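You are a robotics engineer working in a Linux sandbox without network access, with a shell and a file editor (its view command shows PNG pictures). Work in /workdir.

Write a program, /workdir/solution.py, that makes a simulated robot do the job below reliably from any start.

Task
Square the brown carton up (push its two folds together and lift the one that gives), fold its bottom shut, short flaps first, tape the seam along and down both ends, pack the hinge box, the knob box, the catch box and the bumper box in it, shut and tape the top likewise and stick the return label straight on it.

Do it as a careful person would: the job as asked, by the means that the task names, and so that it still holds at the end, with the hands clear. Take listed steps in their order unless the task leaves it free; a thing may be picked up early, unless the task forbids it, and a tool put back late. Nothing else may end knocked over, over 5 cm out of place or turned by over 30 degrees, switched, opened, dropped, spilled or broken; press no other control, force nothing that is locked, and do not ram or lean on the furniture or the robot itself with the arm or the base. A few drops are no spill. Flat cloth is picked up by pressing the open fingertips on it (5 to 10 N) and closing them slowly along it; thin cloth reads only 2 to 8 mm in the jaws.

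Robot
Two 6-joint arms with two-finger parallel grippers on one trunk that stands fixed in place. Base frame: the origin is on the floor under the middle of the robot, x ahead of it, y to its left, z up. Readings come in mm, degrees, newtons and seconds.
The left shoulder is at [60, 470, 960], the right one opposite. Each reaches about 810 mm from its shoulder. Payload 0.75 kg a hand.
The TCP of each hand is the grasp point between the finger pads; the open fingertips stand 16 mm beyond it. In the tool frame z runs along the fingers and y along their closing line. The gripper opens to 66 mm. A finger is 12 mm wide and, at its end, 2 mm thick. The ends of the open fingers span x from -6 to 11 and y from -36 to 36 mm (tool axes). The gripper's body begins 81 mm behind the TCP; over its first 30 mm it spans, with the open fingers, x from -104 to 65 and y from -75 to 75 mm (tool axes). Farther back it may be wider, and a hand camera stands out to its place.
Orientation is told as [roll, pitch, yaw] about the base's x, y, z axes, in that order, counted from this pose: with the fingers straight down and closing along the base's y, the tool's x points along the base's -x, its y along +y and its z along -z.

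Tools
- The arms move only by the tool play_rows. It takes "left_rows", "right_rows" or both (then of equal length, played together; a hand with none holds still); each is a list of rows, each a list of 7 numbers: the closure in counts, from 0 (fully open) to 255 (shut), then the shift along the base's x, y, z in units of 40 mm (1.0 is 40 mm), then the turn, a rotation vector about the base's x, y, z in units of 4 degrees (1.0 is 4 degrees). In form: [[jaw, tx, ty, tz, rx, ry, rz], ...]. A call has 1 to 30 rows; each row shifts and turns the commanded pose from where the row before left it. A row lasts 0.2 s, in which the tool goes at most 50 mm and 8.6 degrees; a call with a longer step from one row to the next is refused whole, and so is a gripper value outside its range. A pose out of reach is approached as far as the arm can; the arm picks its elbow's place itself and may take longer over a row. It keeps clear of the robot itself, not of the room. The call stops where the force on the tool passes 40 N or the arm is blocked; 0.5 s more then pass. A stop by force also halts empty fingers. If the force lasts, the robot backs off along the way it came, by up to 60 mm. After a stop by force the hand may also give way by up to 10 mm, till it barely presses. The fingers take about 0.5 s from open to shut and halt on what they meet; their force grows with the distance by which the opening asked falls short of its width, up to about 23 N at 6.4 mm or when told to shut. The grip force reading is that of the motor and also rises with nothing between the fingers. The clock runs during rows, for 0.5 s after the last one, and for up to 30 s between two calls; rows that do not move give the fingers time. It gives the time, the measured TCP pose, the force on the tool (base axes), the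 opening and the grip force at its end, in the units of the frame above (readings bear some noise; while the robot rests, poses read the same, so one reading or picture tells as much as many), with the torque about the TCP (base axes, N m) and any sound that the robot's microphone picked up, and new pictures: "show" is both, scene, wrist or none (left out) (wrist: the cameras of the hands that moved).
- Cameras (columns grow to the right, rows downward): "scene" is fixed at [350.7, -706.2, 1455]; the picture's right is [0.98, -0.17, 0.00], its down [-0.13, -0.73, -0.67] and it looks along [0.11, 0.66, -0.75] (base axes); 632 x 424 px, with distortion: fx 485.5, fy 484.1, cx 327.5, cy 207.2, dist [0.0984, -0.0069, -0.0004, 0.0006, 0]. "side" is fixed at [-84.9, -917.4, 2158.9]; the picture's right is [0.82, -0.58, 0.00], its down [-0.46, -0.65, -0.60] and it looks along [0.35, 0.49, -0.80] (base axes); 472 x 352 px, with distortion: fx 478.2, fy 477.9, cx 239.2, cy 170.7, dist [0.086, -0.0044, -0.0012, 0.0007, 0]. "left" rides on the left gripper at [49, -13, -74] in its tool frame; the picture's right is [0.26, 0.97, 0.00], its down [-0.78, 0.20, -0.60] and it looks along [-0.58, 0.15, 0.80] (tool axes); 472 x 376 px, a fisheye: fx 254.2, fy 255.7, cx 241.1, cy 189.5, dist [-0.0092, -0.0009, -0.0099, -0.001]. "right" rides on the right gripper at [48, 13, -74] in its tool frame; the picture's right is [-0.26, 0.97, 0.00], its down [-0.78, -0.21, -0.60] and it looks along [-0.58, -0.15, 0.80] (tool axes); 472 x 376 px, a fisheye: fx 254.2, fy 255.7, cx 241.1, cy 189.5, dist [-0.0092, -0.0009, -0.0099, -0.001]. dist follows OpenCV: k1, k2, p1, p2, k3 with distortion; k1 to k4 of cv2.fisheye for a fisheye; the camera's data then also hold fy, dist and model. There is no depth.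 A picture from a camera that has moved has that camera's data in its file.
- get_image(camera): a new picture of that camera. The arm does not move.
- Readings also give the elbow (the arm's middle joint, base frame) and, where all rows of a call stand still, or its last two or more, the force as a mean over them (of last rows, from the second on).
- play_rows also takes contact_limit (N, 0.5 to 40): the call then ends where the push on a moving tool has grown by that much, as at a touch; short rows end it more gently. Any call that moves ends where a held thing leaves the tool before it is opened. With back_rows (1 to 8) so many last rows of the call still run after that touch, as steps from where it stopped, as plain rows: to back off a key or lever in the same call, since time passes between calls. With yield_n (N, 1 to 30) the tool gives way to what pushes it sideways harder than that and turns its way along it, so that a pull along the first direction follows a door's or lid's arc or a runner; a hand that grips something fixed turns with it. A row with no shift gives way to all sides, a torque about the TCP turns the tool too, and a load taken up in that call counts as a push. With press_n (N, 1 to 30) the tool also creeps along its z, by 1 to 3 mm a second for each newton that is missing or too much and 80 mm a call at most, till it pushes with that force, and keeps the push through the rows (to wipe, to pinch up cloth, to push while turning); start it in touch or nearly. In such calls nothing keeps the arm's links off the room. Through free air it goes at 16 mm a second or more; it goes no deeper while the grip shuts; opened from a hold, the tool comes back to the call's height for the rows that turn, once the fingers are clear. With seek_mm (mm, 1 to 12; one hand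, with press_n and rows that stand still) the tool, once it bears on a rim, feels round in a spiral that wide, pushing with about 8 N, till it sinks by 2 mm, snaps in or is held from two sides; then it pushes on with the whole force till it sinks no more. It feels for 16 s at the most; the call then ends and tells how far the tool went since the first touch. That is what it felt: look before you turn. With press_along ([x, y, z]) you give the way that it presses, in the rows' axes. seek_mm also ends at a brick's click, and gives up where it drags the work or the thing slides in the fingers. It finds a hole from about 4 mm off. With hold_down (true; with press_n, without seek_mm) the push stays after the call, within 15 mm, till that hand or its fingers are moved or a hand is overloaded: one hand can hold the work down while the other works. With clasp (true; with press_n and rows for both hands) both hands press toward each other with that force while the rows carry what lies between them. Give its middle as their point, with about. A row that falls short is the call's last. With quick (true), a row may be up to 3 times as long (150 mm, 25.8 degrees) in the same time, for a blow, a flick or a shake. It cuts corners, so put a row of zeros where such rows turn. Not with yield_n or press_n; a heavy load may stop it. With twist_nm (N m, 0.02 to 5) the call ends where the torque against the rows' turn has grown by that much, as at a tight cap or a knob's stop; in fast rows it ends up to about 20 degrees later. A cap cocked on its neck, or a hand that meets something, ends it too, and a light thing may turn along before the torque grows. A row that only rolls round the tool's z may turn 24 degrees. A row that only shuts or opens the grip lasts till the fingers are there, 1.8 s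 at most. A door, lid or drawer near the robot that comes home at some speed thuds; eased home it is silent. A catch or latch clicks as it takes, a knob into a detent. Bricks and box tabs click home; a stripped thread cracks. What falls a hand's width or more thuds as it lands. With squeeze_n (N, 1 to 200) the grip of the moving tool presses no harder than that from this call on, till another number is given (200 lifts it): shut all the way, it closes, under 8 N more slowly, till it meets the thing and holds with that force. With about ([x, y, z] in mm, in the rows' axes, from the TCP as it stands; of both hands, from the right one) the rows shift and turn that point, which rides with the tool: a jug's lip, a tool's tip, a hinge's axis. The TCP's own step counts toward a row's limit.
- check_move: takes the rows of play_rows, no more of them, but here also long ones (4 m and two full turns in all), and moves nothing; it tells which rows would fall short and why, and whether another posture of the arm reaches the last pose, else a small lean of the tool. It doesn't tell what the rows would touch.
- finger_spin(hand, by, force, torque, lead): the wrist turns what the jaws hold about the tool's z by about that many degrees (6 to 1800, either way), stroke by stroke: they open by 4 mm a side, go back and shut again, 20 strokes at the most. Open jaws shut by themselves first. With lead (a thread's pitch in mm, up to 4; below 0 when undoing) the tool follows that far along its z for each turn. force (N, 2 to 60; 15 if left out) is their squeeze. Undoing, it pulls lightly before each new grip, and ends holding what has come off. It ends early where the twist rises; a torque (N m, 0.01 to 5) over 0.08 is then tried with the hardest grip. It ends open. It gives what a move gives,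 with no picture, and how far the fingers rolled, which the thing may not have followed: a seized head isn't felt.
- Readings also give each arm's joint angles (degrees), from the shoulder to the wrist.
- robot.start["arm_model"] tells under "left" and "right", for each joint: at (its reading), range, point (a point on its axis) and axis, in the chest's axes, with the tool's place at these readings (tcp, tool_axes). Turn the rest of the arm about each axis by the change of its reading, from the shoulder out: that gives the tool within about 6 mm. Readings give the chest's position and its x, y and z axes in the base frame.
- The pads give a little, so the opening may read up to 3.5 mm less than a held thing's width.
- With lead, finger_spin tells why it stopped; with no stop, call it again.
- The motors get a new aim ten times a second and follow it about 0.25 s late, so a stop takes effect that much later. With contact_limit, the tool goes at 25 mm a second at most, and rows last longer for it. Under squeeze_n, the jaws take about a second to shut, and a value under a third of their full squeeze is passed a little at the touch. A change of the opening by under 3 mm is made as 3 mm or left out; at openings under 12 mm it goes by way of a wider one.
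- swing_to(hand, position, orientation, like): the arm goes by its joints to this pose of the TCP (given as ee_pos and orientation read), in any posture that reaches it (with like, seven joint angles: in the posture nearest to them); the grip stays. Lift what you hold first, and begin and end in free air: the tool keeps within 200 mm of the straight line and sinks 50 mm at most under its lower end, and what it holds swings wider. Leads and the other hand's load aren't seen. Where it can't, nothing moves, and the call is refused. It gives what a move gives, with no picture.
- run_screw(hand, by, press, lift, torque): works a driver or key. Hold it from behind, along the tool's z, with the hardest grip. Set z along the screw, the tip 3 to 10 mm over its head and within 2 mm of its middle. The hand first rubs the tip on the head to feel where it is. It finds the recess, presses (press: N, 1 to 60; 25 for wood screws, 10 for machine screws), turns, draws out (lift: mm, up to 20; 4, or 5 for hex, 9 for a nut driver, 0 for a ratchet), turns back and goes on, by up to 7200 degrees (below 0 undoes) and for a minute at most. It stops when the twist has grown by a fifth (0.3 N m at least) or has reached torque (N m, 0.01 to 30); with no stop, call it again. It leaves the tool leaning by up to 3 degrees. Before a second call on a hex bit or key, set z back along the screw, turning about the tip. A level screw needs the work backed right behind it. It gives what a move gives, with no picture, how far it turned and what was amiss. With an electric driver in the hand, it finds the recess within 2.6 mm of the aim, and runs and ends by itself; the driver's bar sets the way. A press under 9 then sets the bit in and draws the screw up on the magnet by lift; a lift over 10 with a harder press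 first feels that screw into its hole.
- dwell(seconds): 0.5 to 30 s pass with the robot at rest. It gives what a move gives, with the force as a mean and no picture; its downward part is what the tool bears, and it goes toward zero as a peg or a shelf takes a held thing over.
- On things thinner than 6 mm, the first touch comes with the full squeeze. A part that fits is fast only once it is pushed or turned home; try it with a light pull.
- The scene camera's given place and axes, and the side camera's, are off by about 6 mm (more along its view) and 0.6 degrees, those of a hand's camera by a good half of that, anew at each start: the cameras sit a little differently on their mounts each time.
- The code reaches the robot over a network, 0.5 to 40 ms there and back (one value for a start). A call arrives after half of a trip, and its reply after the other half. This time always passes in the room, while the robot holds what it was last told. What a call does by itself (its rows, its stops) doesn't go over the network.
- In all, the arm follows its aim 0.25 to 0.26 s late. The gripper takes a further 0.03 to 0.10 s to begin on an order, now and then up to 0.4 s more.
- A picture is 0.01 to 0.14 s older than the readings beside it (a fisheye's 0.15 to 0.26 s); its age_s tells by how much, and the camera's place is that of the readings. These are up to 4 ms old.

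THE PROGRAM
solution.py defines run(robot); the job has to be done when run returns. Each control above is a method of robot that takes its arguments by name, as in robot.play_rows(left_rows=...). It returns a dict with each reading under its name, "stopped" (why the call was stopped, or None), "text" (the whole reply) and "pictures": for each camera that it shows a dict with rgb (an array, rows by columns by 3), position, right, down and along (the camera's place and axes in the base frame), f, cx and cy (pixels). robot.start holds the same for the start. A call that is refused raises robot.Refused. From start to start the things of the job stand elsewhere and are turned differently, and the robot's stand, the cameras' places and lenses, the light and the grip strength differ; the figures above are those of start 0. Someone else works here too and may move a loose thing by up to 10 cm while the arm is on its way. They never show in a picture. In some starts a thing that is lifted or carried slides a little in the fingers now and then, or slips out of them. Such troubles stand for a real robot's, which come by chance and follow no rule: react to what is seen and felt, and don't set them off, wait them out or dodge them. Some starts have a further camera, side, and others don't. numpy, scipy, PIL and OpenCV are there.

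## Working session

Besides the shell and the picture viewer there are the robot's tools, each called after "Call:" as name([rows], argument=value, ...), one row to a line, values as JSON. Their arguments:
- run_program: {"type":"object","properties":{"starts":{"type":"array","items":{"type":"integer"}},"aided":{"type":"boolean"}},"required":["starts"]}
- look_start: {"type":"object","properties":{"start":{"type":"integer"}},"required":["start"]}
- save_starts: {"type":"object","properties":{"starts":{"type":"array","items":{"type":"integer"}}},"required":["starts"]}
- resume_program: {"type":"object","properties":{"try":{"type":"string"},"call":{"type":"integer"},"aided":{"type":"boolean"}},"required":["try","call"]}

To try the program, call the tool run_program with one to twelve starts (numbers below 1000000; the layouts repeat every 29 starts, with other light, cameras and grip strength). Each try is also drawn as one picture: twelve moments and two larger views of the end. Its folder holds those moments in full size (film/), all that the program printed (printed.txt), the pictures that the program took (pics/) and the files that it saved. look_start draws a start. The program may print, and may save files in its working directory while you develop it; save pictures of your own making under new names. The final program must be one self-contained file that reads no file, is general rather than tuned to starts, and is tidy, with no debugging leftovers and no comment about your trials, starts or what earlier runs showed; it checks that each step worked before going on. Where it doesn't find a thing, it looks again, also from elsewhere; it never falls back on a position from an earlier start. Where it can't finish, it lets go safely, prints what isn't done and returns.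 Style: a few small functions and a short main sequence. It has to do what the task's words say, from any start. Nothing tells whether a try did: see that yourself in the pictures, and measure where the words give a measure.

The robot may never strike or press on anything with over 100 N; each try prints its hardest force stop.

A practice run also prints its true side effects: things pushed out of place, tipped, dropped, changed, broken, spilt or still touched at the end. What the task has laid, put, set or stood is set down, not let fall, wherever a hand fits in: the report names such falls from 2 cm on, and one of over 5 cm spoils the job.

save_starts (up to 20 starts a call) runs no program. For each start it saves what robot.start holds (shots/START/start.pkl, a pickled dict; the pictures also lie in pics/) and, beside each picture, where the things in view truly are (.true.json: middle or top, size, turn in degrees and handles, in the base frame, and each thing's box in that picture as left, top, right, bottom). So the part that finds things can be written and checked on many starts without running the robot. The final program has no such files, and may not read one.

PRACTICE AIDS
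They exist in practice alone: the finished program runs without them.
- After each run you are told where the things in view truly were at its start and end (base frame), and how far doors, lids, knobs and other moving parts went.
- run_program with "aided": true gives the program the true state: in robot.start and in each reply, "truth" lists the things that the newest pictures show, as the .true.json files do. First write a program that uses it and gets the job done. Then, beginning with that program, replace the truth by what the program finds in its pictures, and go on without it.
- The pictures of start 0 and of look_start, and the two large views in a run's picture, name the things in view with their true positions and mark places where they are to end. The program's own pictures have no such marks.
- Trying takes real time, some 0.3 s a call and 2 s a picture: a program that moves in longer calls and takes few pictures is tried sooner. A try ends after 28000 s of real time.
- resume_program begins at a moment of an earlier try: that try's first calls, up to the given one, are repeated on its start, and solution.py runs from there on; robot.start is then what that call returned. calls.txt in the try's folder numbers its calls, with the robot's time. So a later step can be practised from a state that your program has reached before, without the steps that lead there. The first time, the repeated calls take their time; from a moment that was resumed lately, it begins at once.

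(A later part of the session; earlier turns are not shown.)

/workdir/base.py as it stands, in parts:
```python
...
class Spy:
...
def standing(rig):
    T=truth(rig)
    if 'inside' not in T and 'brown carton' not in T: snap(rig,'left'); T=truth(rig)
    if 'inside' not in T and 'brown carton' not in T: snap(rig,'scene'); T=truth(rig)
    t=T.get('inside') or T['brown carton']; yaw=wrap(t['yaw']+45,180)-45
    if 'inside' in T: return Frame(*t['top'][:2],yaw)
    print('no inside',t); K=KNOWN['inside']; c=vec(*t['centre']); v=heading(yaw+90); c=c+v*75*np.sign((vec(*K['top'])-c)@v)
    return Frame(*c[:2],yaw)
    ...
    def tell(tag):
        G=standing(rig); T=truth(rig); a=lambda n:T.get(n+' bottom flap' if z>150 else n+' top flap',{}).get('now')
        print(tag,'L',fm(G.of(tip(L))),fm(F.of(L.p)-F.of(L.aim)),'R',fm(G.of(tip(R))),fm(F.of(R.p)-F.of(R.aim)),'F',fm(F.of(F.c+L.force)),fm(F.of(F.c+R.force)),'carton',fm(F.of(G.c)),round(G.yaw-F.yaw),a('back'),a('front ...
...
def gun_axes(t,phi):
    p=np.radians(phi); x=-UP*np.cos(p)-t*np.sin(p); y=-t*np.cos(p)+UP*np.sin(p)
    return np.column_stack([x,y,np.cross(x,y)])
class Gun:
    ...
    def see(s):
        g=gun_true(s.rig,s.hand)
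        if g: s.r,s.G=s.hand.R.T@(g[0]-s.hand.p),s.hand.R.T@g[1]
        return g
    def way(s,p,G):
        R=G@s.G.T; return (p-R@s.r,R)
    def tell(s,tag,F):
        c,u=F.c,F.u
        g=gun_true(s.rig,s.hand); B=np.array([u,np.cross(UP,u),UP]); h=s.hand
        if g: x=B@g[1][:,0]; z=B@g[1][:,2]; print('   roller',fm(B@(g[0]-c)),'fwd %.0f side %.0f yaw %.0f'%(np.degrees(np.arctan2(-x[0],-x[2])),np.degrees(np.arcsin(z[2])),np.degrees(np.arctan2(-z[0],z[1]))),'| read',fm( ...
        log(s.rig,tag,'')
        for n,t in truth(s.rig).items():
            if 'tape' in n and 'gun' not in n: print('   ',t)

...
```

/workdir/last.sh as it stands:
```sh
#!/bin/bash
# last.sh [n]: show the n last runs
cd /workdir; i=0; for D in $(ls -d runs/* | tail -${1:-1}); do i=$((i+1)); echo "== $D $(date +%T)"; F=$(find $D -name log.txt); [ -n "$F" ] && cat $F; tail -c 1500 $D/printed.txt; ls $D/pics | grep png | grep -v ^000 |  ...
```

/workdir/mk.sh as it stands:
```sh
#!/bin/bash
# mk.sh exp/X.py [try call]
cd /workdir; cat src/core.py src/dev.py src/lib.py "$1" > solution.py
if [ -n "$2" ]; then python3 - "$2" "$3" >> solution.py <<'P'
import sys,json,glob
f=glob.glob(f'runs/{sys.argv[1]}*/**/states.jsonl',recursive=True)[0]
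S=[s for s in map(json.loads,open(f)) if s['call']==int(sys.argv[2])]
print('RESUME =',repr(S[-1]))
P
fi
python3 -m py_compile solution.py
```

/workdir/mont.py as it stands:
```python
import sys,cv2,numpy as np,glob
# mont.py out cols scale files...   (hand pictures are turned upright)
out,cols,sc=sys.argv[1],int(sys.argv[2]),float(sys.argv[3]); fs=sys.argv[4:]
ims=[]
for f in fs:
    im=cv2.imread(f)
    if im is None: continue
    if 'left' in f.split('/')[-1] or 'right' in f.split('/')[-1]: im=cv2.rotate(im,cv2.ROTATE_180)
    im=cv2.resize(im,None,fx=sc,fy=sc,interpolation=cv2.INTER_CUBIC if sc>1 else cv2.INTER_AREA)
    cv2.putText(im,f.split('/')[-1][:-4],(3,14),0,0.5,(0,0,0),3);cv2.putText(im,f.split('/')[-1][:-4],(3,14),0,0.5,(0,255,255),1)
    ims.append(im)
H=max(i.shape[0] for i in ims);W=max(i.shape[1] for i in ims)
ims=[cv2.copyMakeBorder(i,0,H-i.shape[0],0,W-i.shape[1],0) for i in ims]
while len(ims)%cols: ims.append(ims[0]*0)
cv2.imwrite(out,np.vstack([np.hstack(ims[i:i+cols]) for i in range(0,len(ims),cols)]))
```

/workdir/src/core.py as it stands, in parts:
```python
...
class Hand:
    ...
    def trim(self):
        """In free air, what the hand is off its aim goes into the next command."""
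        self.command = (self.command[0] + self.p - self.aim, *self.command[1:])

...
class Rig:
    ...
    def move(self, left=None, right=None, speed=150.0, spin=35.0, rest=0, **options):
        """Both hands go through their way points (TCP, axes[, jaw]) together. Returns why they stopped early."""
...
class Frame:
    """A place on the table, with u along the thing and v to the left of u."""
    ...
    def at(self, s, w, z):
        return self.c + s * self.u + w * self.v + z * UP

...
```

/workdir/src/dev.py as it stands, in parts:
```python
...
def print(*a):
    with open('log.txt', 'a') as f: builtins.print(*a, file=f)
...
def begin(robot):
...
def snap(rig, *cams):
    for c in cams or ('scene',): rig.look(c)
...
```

View /workdir/v/a.png

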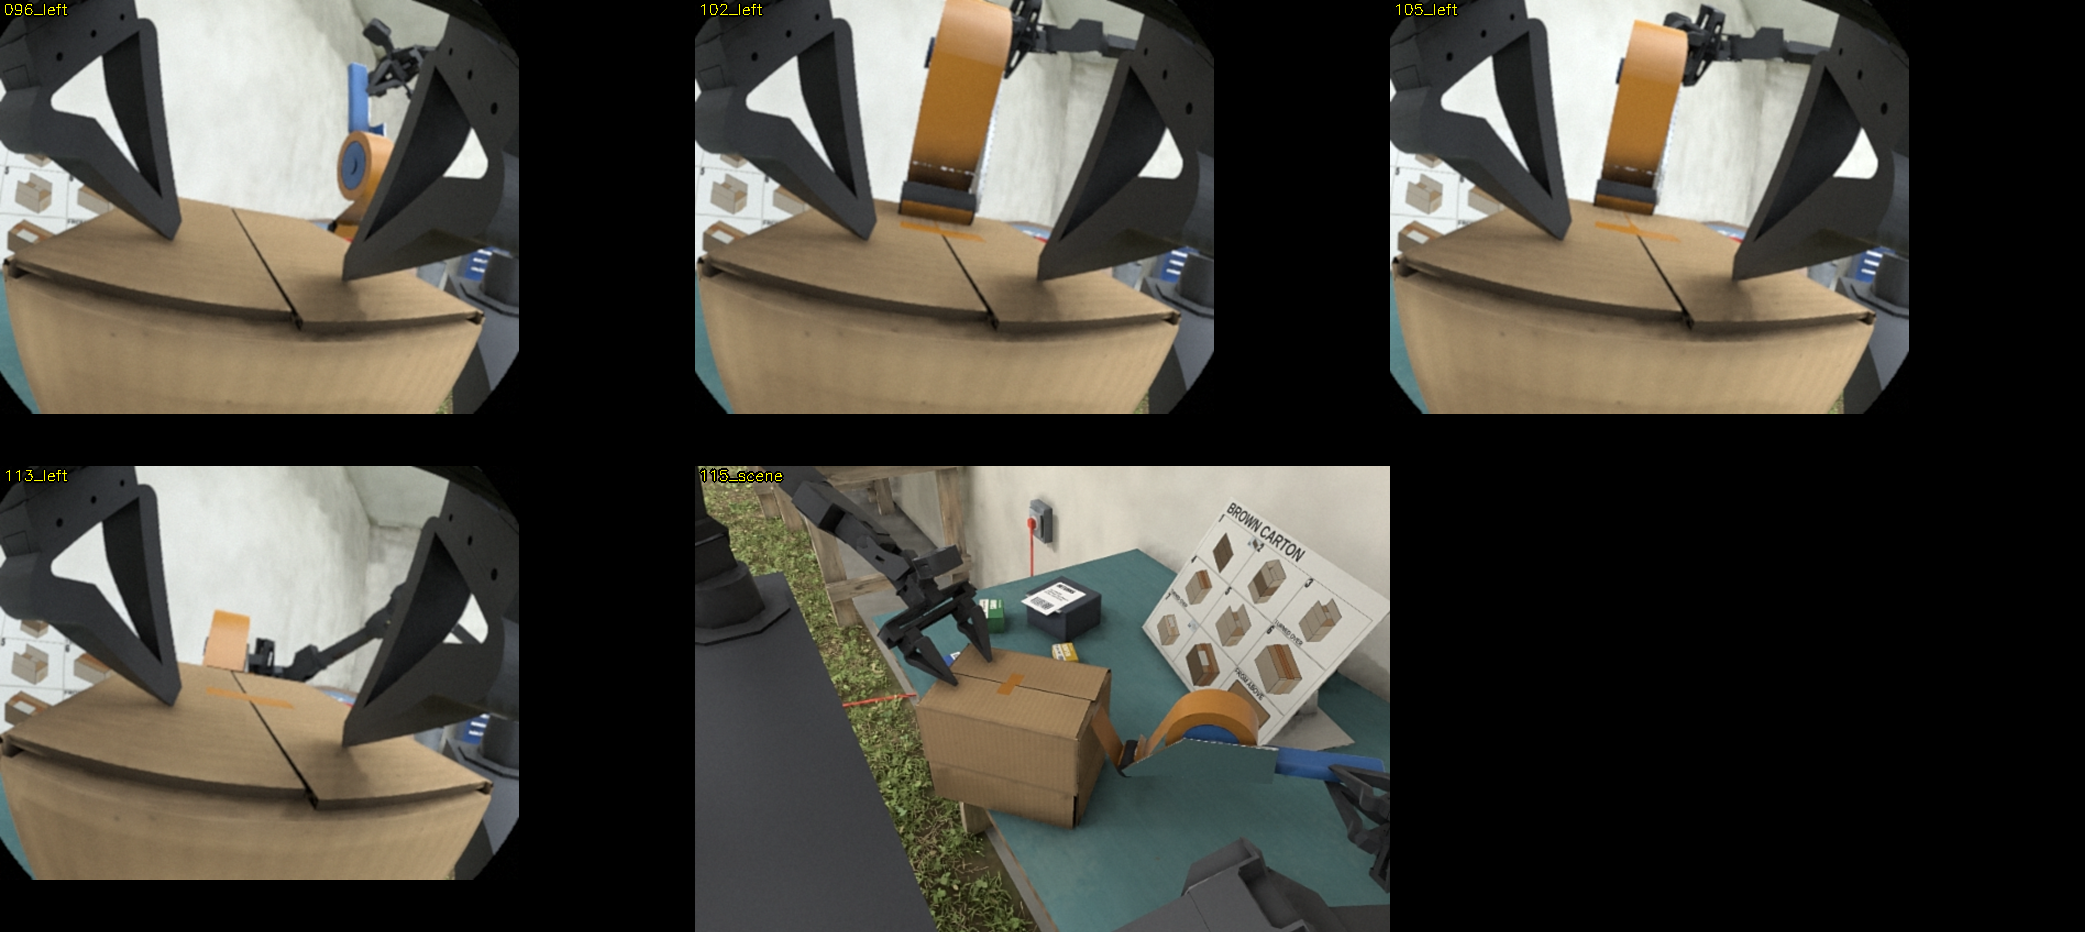

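```bash
cd /workdir && cat > exp/g11.py <<'E'
def run(robot):
    rig=begin(robot); L,R=rig.left,rig.right
    snap(rig,'scene'); F=standing(rig); F=Frame(*F.at(3.5,0,0)[:2],F.yaw); Z=179
    P=lambda s,z,phi,w=0: gun.way(F.at(s,w,Z+z),gun_axes(F.u,phi))
    def go(*ws,speed=40,**k):
        rig.move(right=[P(*w) for w in ws],speed=speed,spin=25,**k); gun.tell('go %s'%(ws[-1],),F); print('    T',rig.reply['right_ft_torque'],R.width,rig.reply['right_joint angles']); return 'rip' in str(rig.reply.get('heard'))
    gun=Gun(rig,R)
    for k in (0.2,0.4,0.6,0.8,1): go((170+30*k,-50+80*k,90-40*k))
    go((200,60,20),(20,40,15),speed=100); gun.see(); R.trim()
    go((20,-8,15),(30,-8,15)); s=30
    for gap in (20,32):
        go((s,30,15),(s+gap,30,15),(s+gap,-8,15),(s+gap+6,-8,15)); s+=gap+6; snap(rig,'left')
    go((s+20,40,15),(s+150,60,10,-60),speed=80,show='scene')
E
./mk.sh exp/g11.py 049 87
```

```text
(no output)
```

Call:
resume_program(try="049_start6", call=87, aided=true)

```text
start 6: the program ran to its end; ended at 194 s after 13 calls; force stops 0; side effects: return carton back bottom is still touched; return carton front bottom is still touched; return gun is still touched; picture: runs/050_start6/film.png
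truly, at the start (base frame, mm): brown carton middle [493.0, -78.0, 742.0], turned -79.0 degrees; hinge box middle [391.0, 192.0, 755.0], turned 93.0 degrees; brown carton inside top [450.0, -86.0, 818.0], turned -79.0 degrees; knob box middle [530.0, 343.0, 760.0], turned -116.0 degrees; catch box middle [477.0, 127.0, 754.0], turned 36.0 degrees; bumper box middle [597.0, 144.0, 752.0], turned -108.0 degrees; return label middle [637.0, 261.0, 815.0], turned -75.0 degrees; brown carton front bottom flap middle [406.0, -94.0, 742.0], turned to 0.0 degrees (shut 90.0, open 0.0); brown carton left bottom flap middle [404.0, -59.0, 748.0], turned to 0.0 degrees (shut 90.0, open 0.0); brown carton back bottom flap middle [434.0, -242.0, 751.0], turned to 0.0 degrees (shut 90.0, open 0.0); label feeder middle [663.0, 268.0, 777.0], turned -75.0 degrees; brown carton right bottom flap middle [444.0, -275.0, 744.0], turned to -0.0 degrees (shut 90.0, open 0.0); brown carton left wall middle [487.0, -43.0, 748.0], turned to 2.0 degrees (shut 90.0, open 0.0); brown carton back wall middle [521.0, -225.0, 751.0], turned to 178.0 degrees (shut 90.0, open 0.0); brown carton right wall middle [528.0, -260.0, 744.0], turned to 2.0 degrees (shut 90.0, open 0.0); brown carton left top flap middle [570.0, -28.0, 748.0], turned to 0.0 degrees (shut 90.0, open 0.0)
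truly, at the end (base frame, mm): brown carton middle [327.0, -136.0, 866.0], turned -47.0 degrees; hinge box middle [391.0, 192.0, 755.0], turned 93.0 degrees; brown carton inside top [383.0, -84.0, 911.0], turned -47.0 degrees; knob box middle [530.0, 343.0, 760.0], turned -116.0 degrees; catch box middle [477.0, 127.0, 754.0], turned 36.0 degrees; bumper box middle [597.0, 144.0, 752.0], turned -108.0 degrees; return label middle [637.0, 261.0, 815.0], turned -75.0 degrees; brown carton left bottom flap middle [334.0, -33.0, 910.0], turned to 94.9 degrees (shut 90.0, open 0.0); brown carton left wall middle [309.0, -4.0, 866.0], turned to 88.0 degrees (shut 90.0, open 0.0); brown carton back bottom flap middle [415.0, -61.0, 917.0], turned to 90.4 degrees (shut 90.0, open 0.0); brown carton front bottom flap middle [355.0, -110.0, 917.0], turned to 90.5 degrees (shut 90.0, open 0.0); brown carton back wall middle [443.0, -35.0, 866.0], turned to 92.0 degrees (shut 90.0, open 0.0); blue tape gun middle [487.0, -289.0, 1138.0], turned 130.0 degrees; brown carton right bottom flap middle [436.0, -139.0, 910.0], turned to 94.1 degrees (shut 90.0, open 0.0); brown carton left top flap middle [309.0, -4.0, 781.0], turned to -0.0 degrees (shut 90.0, open 0.0); brown carton back top flap middle [442.0, -36.0, 778.0], turned to 1.4 degrees (shut 90.0, open 0.0)
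truly, parts that move: brown carton front bottom flap turns from 90 (shut) to 0 (open) degrees: 0 at the start, 0 to 90.5 on the way, 90.5 at the end; brown carton left bottom flap turns from 90 (shut) to 0 (open) degrees: 0 at the start, 0 to 94.9 on the way, 94.9 at the end; brown carton back bottom flap turns from 90 (shut) to 0 (open) degrees: 0 at the start, 0 to 90.5 on the way, 90.4 at the end; brown carton right bottom flap turns from 90 (shut) to 0 (open) degrees: -0 at the start, -0 to 94.1 on the way, 94.1 at the end; brown carton left wall turns from 90 (shut) to 0 (open) degrees: 2 at the start, 2 to 89 on the way, 88 at the end; brown carton back wall turns from 90 (shut) to 0 (open) degrees: 178 at the start, 91 to 178 on the way, 92 at the end; brown carton right wall turns from 90 (shut) to 0 (open) degrees: 2 at the start, 2 to 89 on the way, 89 at the end; brown carton left top flap turns from 90 (shut) to 0 (open) degrees: 0 at the start, 0 to 0 on the way, -0 at the end
```

```bash
cd /workdir && ./last.sh | cut -c1-170 | sed 's/lbf.*carton/ c/'; python3 mont.py v/a.png 3 1.1 $(ls P/*left.png | tail -2) $(ls P/*scene.png | tail -1)
```

```text
== runs/050_start6 20:47:00
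   roller 173,-5,136 fwd 81 side -0 yaw 1 | read 175,-3,138 aim 176,0,145 F 11,8,-8
[go (176.0, -34.0, 82.0)] #89 Kbf=90 fbf=90  c:327,-136,866 y-47 t90 inside:383,-84,911 y-47
    T [-0.35, -0.34, 0.1] 21.7 [-12.4, 59.5, 0.0, 48.4, 80.3, 91.3, -28.6]
   roller 182,-3,152 fwd 73 side -1 yaw -0 | read 182,-3,155 aim 182,-0,161 F 13,8,-6
[go (182.0, -18.0, 74.0)] #90 Kbf=90 fbf=90  c:327,-136,866 y-47 t90 inside:383,-84,911 y-47
    T [-0.32, -0.27, 0.13] 21.7 [-11.9, 52.2, 0.0, 49.9, 76.1, 89.4, -28.6]
   roller 190,-7,163 fwd 65 side -1 yaw 1 | read 188,-4,169 aim 188,0,177 F 3,2,-7
[go (188.0, -2.0, 66.0)] #91 Kbf=90 fbf=90  c:327,-136,866 y-47 t90 inside:383,-84,911 y-47
    T [-0.37, -0.31, 0.15] 21.7 [-10.9, 46.3, 0.0, 49.6, 71.5, 88.3, -28.4]
   roller 201,-4,179 fwd 56 side -1 yaw 0 | read 197,-2,188 aim 194,0,193 F 7,5,-5
[go (194.0, 14.0, 58.0)] #92 Kbf=90 fbf=90  c:327,-136,866 y-47 t90 inside:383,-84,911 y-47
    T [-0.32, -0.26, 0.14] 21.7 [-9.5, 40.3, 0.0, 48.4, 66.7, 86.7, -27.9]
  #93 heard snap
   roller 209,-5,194 fwd 49 side -1 yaw 0 | read 206,-3,204 aim 200,0,209 F 3,3,-7
[go (200, 30, 50)] #93 Kbf=90 fbf=90  c:327,-136,866 y-47 t90 inside:383,-84,911 y-47
    T [-0.3, -0.37, -0.11] 21.7 [-7.7, 35.5, 0.0, 46.6, 61.3, 85.8, -26.7]
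   roller 34,-16,199 fwd 15 side -5 yaw -2 | read 20,-5,218 aim 20,0,219 F 1,7,0
[go (20, 40, 15)] #94 Kbf=90 fbf=90  c:327,-136,866 y-47 t90 inside:383,-84,911 y-47
    T [-0.25, -0.01, -0.01] 21.7 [38.8, -3.7, 0.0, 81.9, 12.3, 53.4, -2.2]
  #95 heard rip
   roller 24,0,190 fwd 16 side 1 yaw 0 | read 27,0,189 aim 30,0,171 F -1,-2,2
[go (30, -8, 15)] #95 Kbf=90 fbf=90  c:327,-136,866 y-47 t90 inside:383,-84,911 y-47
    T [0.14, -0.12, -0.04] 21.7 [38.2, -8.4, 0.0, 92.2, 18.5, 43.0, -9.6]
  #96 heard rip
   roller 50,-1,190 fwd 16 side 1 yaw 2 | read 55,-1,188 aim 56,0,171 F -1,-0,1
[go (56, -8, 15)] #96 Kbf=90 fbf=90  c:327,-136,866 y-47 t90 inside:383,-84,911 y-47
    T [-0.11, 0.02, -0.01] 21.7 [33.6, -7.7, 0.0, 91.6, 23.0, 44.8, -15.7]
  #98 heard rip
   roller 87,2,190 fwd 16 side 1 yaw 0 | read 93,-1,186 aim 94,0,171 F -2,-3,2
[go (94, -8, 15)] #98 Kbf=90 fbf=90  c:327,-136,866 y-47 t90 inside:383,-84,911 y-47
    T [-0.07, 0.1, 0.0] 21.7 [27.0, -5.8, 0.0, 89.8, 29.3, 47.8, -23.6]
  #100 heard snap
   roller 242,-59,250 fwd 10 side 1 yaw 2 | read 251,-67,244 aim 244,-60,239 F -3,-4,-8
[go (244, 60, 10, -60)] #100 Kbf=90 fbf=90  c:327,-136,866 y-47 t90 inside:383,-84,911 y-47
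    T [-0.27, -0.15, -0.11] 21.7 [3.5, -1.7, 0.0, 72.2, 37.3, 71.2, -39.6]
117_scene 127_left 129_left 130_scene 
```

View /workdir/v/a.png

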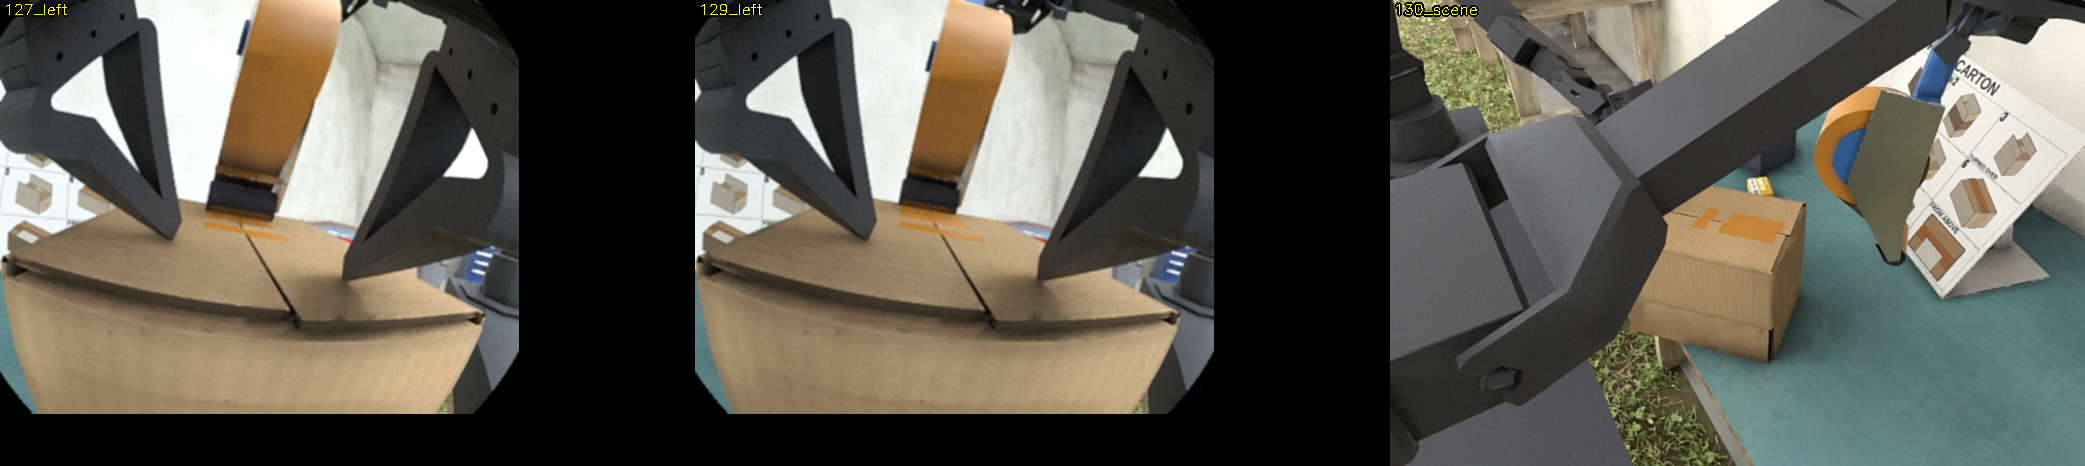

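```bash
cd /workdir && cat src/core.py && cat src/dev.py
```

```text
import time

import cv2
import numpy as np
from scipy.optimize import least_squares
from scipy.spatial.transform import Rotation

TABLE = 740.0
UP = np.array([0.0, 0.0, 1.0])
SIDES = ("left", "right")
SHOULDER = {"left": np.array([60.0, 470.0, 960.0]), "right": np.array([60.0, -470.0, 960.0])}
TIP = 16.0
OPEN, SHUT = 0, 255


def vec(*v):
    return np.array(v, float)


def unit(v):
    return np.asarray(v, float) / np.linalg.norm(v)


def heading(deg):
    return vec(np.cos(np.radians(deg)), np.sin(np.radians(deg)), 0)


def bearing(v):
    return float(np.degrees(np.arctan2(v[1], v[0])))


def wrap(deg, period=360.0):
    return (deg + period / 2) % period - period / 2


def turn(axis, deg):
    return Rotation.from_rotvec(unit(axis) * np.radians(deg)).as_matrix()


def rotvec(R):
    return Rotation.from_matrix(R).as_rotvec(degrees=True)


def tool(azimuth, tilt, roll=0.0):
    """Tool axes: fingers lean from straight down by tilt towards azimuth, then roll about themselves."""
    return turn(UP, azimuth) @ turn((0, 1, 0), -tilt) @ np.diag([-1.0, 1, -1]) @ turn(UP, roll)


def joints(side, p, R):
    """Waist, shoulder, elbow, forearm roll, wrist bend and wrist roll for a TCP pose; None if too far."""
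    w = p - 200 * R[:, 2] - SHOULDER[side]
    r, d = np.hypot(w[0], w[1]), np.linalg.norm(w)
    if d >= 605.5 or d < 60:
        return None
    upper = np.degrees(np.arctan2(r, w[2]) - np.arccos((305.9 ** 2 + d * d - 300.0 ** 2) / (2 * 305.9 * d)))
    fore = upper + 180 - np.degrees(np.arccos((305.9 ** 2 + 300.0 ** 2 - d * d) / (2 * 305.9 * 300)))
    M = tool(bearing(w), 180 - fore).T @ R
    a, b, c = Rotation.from_matrix(M).as_euler("ZYZ", degrees=True)
    return vec(bearing(w), upper - 11.3, fore - upper + 11.3, a, b, c)


class Hand:
    def __init__(self, name):
        self.name, self.jaw, self.drift = name, OPEN, np.zeros(3)

    def read(self, reply, resync):
        self.p = vec(*reply[self.name + "_ee_pos"])
        self.R = Rotation.from_euler("xyz", reply[self.name + "_orientation"], degrees=True).as_matrix() @ tool(0, 0)
        self.force = vec(*reply[self.name + "_contact_force"])
        self.width = reply[self.name + "_gripper_width"]
        if resync:
            self.aim, self.aim_R, self.drift = self.p, self.R, np.zeros(3)
            self.command = self.lead(self.p, self.R, self.jaw)

    def trim(self):
        """In free air, what the hand is off its aim goes into the next command."""
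        self.command = (self.command[0] + self.p - self.aim, *self.command[1:])

    def lead(self, p, R, jaw):
        """Makes the pose the hand's aim, and gives the command that allows for the joints' sag and friction."""
        before, q = joints(self.name, self.aim, self.aim_R), joints(self.name, p, R)
        self.aim, self.aim_R, self.jaw = p, R, jaw
        if before is None or q is None:
            return p, R, jaw
        self.drift = np.clip(self.drift + (q - before)[:3] / 0.15, -1, 1)
        load = 6.6 * np.sin(np.radians(q[1] + 11.3)) + 4.0 * np.sin(np.radians(q[1] + q[2]))
        q[:3] += vec(0.1, 0.28 + 0.06 * load, 0.42) * self.drift - vec(0, 0.25 + 0.11 * load, 0.45)
        return (*posed(self.name, q), jaw)


def between(a, b, share):
    return a[0] + share * (b[0] - a[0]), Rotation.from_rotvec(share * rotvec(b[1] @ a[1].T), degrees=True).as_matrix() @ a[1], b[2]


def rows_needed(side, a, b, length, angle):
    """Rows from one pose to another within a step's length and angle, and within what shoulder and elbow do with ease."""
    n = max(np.linalg.norm(b[0] - a[0]) / length, np.linalg.norm(rotvec(b[1] @ a[1].T)) / angle)
    qa, qb = joints(side, *a[:2]), joints(side, *b[:2])
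    return n if qa is None or qb is None else max(n, abs(qb[1] - qa[1]) / np.interp(qb[1], (25, 55), (7, 4)), abs(qb[2] - qa[2]) / 9)


def split(poses, goals, length, angle):
    """Steps, the same number for every hand, from the poses to the goals."""
    n = max(1, int(np.ceil(max(rows_needed(h.name, poses[h], goals[h], length, angle) for h in goals))))
    return [{h: between(poses[h], goals[h], k / n) for h in goals} for k in range(1, n + 1)]


class Rig:
    """The two arms, with the commanded poses kept track of."""

    def __init__(self, robot):
        self.robot = robot
        self.left, self.right = Hand("left"), Hand("right")
        self.pictures = {}
        self.note(robot.start, SIDES)

    def note(self, reply, resync=()):
        self.reply = reply
        self.pictures.update(reply.get("pictures") or {})
        if "left_ee_pos" in reply:
            for hand in (self.left, self.right):
                hand.read(reply, hand.name in resync)
        return reply

    def look(self, camera):
        return self.note(self.robot.get_image(camera=camera))["pictures"][camera]

    def move(self, left=None, right=None, speed=150.0, spin=35.0, rest=0, **options):
        """Both hands go through their way points (TCP, axes[, jaw]) together. Returns why they stopped early."""
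        paths = {h: ([w] if isinstance(w, tuple) else w) for h, w in ((self.left, left), (self.right, right)) if w}
        steps = [{h: h.command for h in paths}]
        for i in range(max(map(len, paths.values()))):
            goals = {h: (*path[min(i, len(path) - 1)], h.jaw)[:3] for h, path in paths.items()}
            for step in split({h: (h.aim, h.aim_R) for h in paths}, goals, 0.2 * speed, 0.2 * spin):
                steps += split(steps[-1], {h: h.lead(*step[h]) for h in paths}, 49.0, 8.4)
        steps += steps[-1:] * rest
        for first in range(0, len(steps) - 1, 30):
            part, rows = steps[first:first + 31], {}
            for h in paths:
                rows[h.name + "_rows"] = [[int(b[h][2]), *map(float, (b[h][0] - a[h][0]) / 40),
                                           *map(float, rotvec(b[h][1] @ a[h][1].T) / 4)] for a, b in zip(part, part[1:])]
                h.command = part[-1][h]
            reply = self.robot.play_rows(**rows, **options)
            stop = reply["stopped"] or ("out of reach" if "out of reach" in reply["text"] else None)
            self.note(reply, SIDES if stop else ())
            if stop:
                return stop
        return None

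    def go(self, hand, path, **options):
        return self.move(**{hand.name: path}, **options)

    def settle(self, hand, p, R, within=2.0, tries=3):
        """Shifts the aim until the hand is read at the pose."""
        for _ in range(tries):
            miss, twist = p - hand.p, rotvec(R @ hand.R.T)
            if np.linalg.norm(miss) < within and np.linalg.norm(twist) < within / 2:
                break
            self.go(hand, (hand.aim + np.clip(miss, -15, 15),
                           Rotation.from_rotvec(np.clip(twist, -5, 5), degrees=True).as_matrix() @ hand.aim_R))

    def shift(self, hand, by, **options):
        return self.go(hand, (hand.aim + by, hand.aim_R), **options)

    def grip(self, hand, jaw, **options):
        return self.go(hand, (hand.aim, hand.aim_R, jaw), rest=2, **options)

    def swing(self, hand, p, R):
        angles = Rotation.from_matrix(R @ tool(0, 0).T).as_euler("xyz", degrees=True)
        self.note(self.robot.swing_to(hand=hand.name, position=p.tolist(), orientation=angles.tolist()))
        hand.aim, hand.aim_R, hand.command = p, R, (p, R, hand.jaw)


def at_tip(point, R, *jaw):
    """The way point that puts the fingertips at a point."""
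    return (point - TIP * R[:, 2], R, *jaw)


def posed(side, q):
    """The TCP pose for these joint angles."""
    h, upper, fore = heading(q[0]), np.radians(q[1] + 11.3), np.radians(q[1] + q[2])
    wrist = SHOULDER[side] + 305.9 * (np.sin(upper) * h + np.cos(upper) * UP) + 300 * (np.sin(fore) * h + np.cos(fore) * UP)
    R = tool(q[0], 180 - q[1] - q[2]) @ Rotation.from_euler("ZYZ", q[3:], degrees=True).as_matrix()
    return wrist + 200 * R[:, 2], R


def axes(z, y):
    z = unit(z)
    y = unit(y - (y @ z) * z)
    return np.column_stack([np.cross(y, z), y, z])


def slack(side, p, R):
    """Degrees that the tightest joint has left at a pose; negative where the pose can't be had."""
    q = joints(side, p, R)
    return -99.0 if q is None else min(*(q[1:] - (-99, 2, -175, 8, -175)), *((70, 178, 175, 126, 175) - q[1:]))


def ease(side, path):
    """The least slack along a path; negative where the wrist would have to flip."""
    least = min(slack(side, *w[:2]) for w in path)
    if least > 0 and np.abs(np.diff([joints(side, *w[:2]) for w in path], axis=0)).max(initial=0) > 170:
        return -1.0
    return least


HULL = np.array([(x, y, z) for z in (-81, -125) for x, y in ((-104, 22), (-104, -22), (65, 0), (25, 75), (25, -75), (-25, 75), (-25, -75))]
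                + [(0, 36, TIP), (0, -36, TIP)], float)


def lowest(p, R):
    return p[2] + (HULL @ R[2]).min()


def flight(hand, goal, floor):
    """Way points that unwind the wrist joint by joint, with all of the hand above the floor height."""
    ends = [(p + max(0, floor - lowest(p, R)) * UP, R) for p, R in ((hand.aim, hand.aim_R), goal[:2])]
    a, b = (joints(hand.name, *end) for end in ends)
    way = ends if a is None or b is None else [posed(hand.name, a + (b - a) * k) for k in np.linspace(0, 1, 7)]
    return [(p + max(0, floor - lowest(p, R)) * UP, R, *goal[2:]) for p, R in way] + [goal]


class Frame:
    """A place on the table, with u along the thing and v to the left of u."""

    def __init__(self, x, y, yaw):
        self.c, self.yaw, self.u, self.v = vec(x, y, TABLE), yaw, heading(yaw), heading(yaw + 90)

    def at(self, s, w, z):
        return self.c + s * self.u + w * self.v + z * UP

    def of(self, p):
        return np.array([self.u, self.v, UP]) @ (p - self.c)

np.set_printoptions(precision=0, suppress=True, linewidth=200)
import builtins
def print(*a):
    with open('log.txt', 'a') as f: builtins.print(*a, file=f)
KNOWN = {}
def truth(rig):
    now = {t['name'].replace('brown carton ', ''): t for t in rig.reply.get('truth', [])}
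    KNOWN.update(now)
    return now
def fm(v): return ','.join(f'{x:.0f}' for x in v)
def log(rig, tag='', hands='lr', parts=True):
    r = rig.reply; T = truth(rig)
    s = f"[{tag}] #{CALLS[0]}"
    for h in (rig.left, rig.right):
        if h.name[0] in hands: s += f" {h.name[0]}: tip {fm(h.p + TIP * h.R[:, 2])} e {fm(h.p - h.aim)} F {fm(h.force)} w{h.width:.0f} |"
    if parts:
        for n in sorted(T):
            t = T[n]
            if 'now' in t and (abs(t['now']) > 1.5) and n not in ('back wall',) and not (n == 'right wall' and 'left wall' in T): s += ' ' + ''.join(w[0] for w in n.replace('back','K').split()) + f"={t['now']:.0f}"
        for n in ('brown carton', 'inside') + (tuple(parts) if parts is not True else ()):
            if n in T: t = T[n]; s += f" {n[-6:]}:{fm(t.get('centre', t.get('top')))} y{t['yaw']:.0f}" + (f" t{t['tilt']}" if t.get('tilt') else '')
    print(s)
CALLS = [0]; FATAL = [1]
class Spy:
    def __init__(s, robot): s._r = robot; s.start = robot.start; s.Refused = robot.Refused
    def __getattr__(s, n):
        f = getattr(s._r, n)
        def g(**k):
            r = f(**k); CALLS[0] += 1
            if r.get('stopped'): print(f'  #{CALLS[0]} STOP', str(r['stopped']).split(';')[0][:110])
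            for key in r:
                if not key.startswith(('left_', 'right_', 'chest', 'left joints', 'right joints', 'stop')) and key not in ('taken', 'text', 'time_s', 'truth', 'pictures'): print(f'  #{CALLS[0]}', key, str(r[key])[:200])
            if 'out of reach' in r.get('text','') and n=='play_rows' and FATAL[0]:
                print('  FATAL',[str(r[k])[:200] for k in r if 'hand' in k], r['left_joint angles'], r['right_joint angles']); raise SystemExit
            if r.get('stopped') and FATAL[0] and 'contact_limit' not in k: raise SystemExit
            if 'truth' in r:
                with open('truth.jsonl', 'a') as fh:
                    import json; fh.write(json.dumps({'call': CALLS[0], 'fn': n, 'kw': k, 'stopped': r.get('stopped'), 'truth': r['truth'], **{a: r[a] for a in r if a.endswith(('ee_pos', 'orientation', 'angles', 'force', 'width', 'torque', 'time_s'))}}) + '\n')
            return r
        return g
RESUME = None
def begin(robot):
    import json
    rig = Rig(Spy(robot)); note = rig.note
    def noted(reply, resync=()):
        r = note(reply, resync)
        with open('states.jsonl', 'a') as f:
            f.write(json.dumps({'call': CALLS[0], 'known': KNOWN, 'memo': MEMO, **{h.name: [np.asarray(x).tolist() for x in (h.aim, h.aim_R, h.command[0], h.command[1], h.jaw, h.drift)] for h in (rig.left, rig.right)}}, default=lambda a: a.tolist()) + '\n')
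        return r
    rig.note = noted
    if RESUME:
        CALLS[0] = RESUME['call']; KNOWN.update(RESUME['known']); MEMO.update({k: np.array(v) if isinstance(v, list) else v for k, v in RESUME['memo'].items()})
        for h in (rig.left, rig.right):
            a, b, c, d, h.jaw, e = RESUME[h.name]; h.aim, h.aim_R, h.drift = np.array(a), np.array(b), np.array(e); h.command = (np.array(c), np.array(d), h.jaw)
    return rig
MEMO = {}
def snap(rig, *cams):
    for c in cams or ('scene',): rig.look(c)
def flat_frame(T):
    t = T['back wall']; c = vec(*t['centre'])
    a = vec(*t['axis']); u = unit(np.cross(UP, a))
    if u[1] > 0: u = -u
    c[2] = TABLE
    return c - 75 * u, u, np.cross(UP, u)
def tip(h): return h.p + TIP * h.R[:, 2]

def feel(rig, hand, way, reach, step=4.0):
    slack, push = (hand.aim - hand.p) @ way, hand.force @ way
    for _ in range(int(reach / step)):
        before = hand.p
        rig.go(hand, (hand.aim + step * way, hand.aim_R), speed=40)
        lag = (hand.aim - hand.p) @ way - slack
        if lag > 6 or push - hand.force @ way > 11 or lag > 3 and (hand.p - before) @ way < 0.4 * step:
            return True
    return False
LAYOUTS = {0: [388, 154, 976, 272, -95, 1054], 1: [323, 142, 1008, 321, -146, 1008], 2: [377, 646, 1033, 438, -373, 983], 3: [340, 96, 1036, 355, -219, 1004], 4: [349, 47, 1035, 424, -276, 1034], 5: [351, 23, 1004, 411, -342, 1037], 6: [428, 282, 981, 325, -137, 1004], 7: [284, 48, 1045, 312, -166, 1069], 8: [329, 128, 1047, 330, -125, 1017], 9: [351, 25, 1005, 323, -312, 1018], 10: [284, 49, 1071, 429, -389, 1007], 11: [328, 131, 1026, 359, -212, 1047], 12: [342, 86, 989, 310, -170, 1070], 13: [280, 68, 1071, 400, -285, 974], 14: [358, 216, 1052, 349, -50, 1027], 15: [402, 298, 1072, 339, -98, 1016], 16: [288, 2, 1060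, 354, -352, 987], 17: [311, 168, 1072, 331, -122, 1018], 18: [317, 725, 998, 396, -130, 971], 19: [340, 93, 982, 403, -239, 979], 20: [327, 133, 1024, 379, -173, 1001], 21: [321, 148, 1041, 388, -150, 977], 22: [368, 284, 1007, 284, -53, 1030], 23: [274, 90, 1057, 261, -123, 1077], 24: [313, 163, 1044, 335, -111, 1039], 25: [391, 142, 974, 348, -231, 1052], 26: [282, 65, 1078, 394, -350, 972], 27: [445, 288, 1009, 327, -131, 1021], 28: [284, 45, 1050, 452, -392, 978]}
def layout(rig):
    p = np.r_[rig.left.p, rig.right.p]
    return min(LAYOUTS, key=lambda k: np.linalg.norm(p - LAYOUTS[k]))

def hover(rig, hand):
    z = hand.p[2]
    rig.shift(hand, (z - hand.aim[2] - 2) * UP)
    for _ in range(8):
        if hand.p[2] > z + 0.8: break
        rig.shift(hand, 2.5 * UP)
    return z
def gunpose(rig):
    g=truth(rig).get('blue tape gun'); print('   gun',g and (fm(g['centre']),g['yaw'],g['tilt'],fm(g['handles'][0]),fm(g['foot_top_z'])))
def feasible(side, p, R):
    q = joints(side, p, R)
    return q is not None and q[1] < 69 and 4 < q[2] < 170 and q[4] < 124 and abs(q[3]) < 172 and abs(q[5]) < 172
def low_finger(point, R, half=33.0, *jaw):
    s = -np.sign(R[2, 1])
    return (point - TIP * R[:, 2] - s * half * R[:, 1], R, *jaw)
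def ltip(h): return tip(h) - np.sign(h.R[2, 1]) * h.width / 2 * h.R[:, 1]
def angs(rig):
    T = truth(rig); print('    ', {''.join(w[0] for w in n.replace('back', 'K').split()): t['now'] for n, t in T.items() if 'now' in t})
ROLLER=vec(141.5,-51,1)
def gun_true(rig,hand):
    """roller centre and gun axes from the truth"""
    g=truth(rig).get('blue tape gun')
    if not g: return None
    c,h=vec(*g['centre']),vec(*g['handles'][0]); y=hand.R[:,1]*MEMO.get('gy',1)
    def res(r):
        G=Rotation.from_rotvec(r).as_matrix()
        ez=G[:,2]; ext=np.abs(G[2])@vec(307,125,58)
        return np.r_[G@HANDLE-(h-c), 10*(G[:,1]-y), np.degrees(np.arccos(ez[2]))-g['tilt'], 0.5*(ext-(g['foot_top_z'][1]-g['foot_top_z'][0]))]
    x=unit(c-h); y0=unit(y-(y@x)*x)
    G0=np.column_stack([x,y0,np.cross(x,y0)])@turn(UP,-10.6); r=least_squares(res,Rotation.from_matrix(G0).as_rotvec())
    G=Rotation.from_rotvec(r.x).as_matrix()
    return c+G@ROLLER,G
HANDLE=vec(-93.5,-17.5,0)
```

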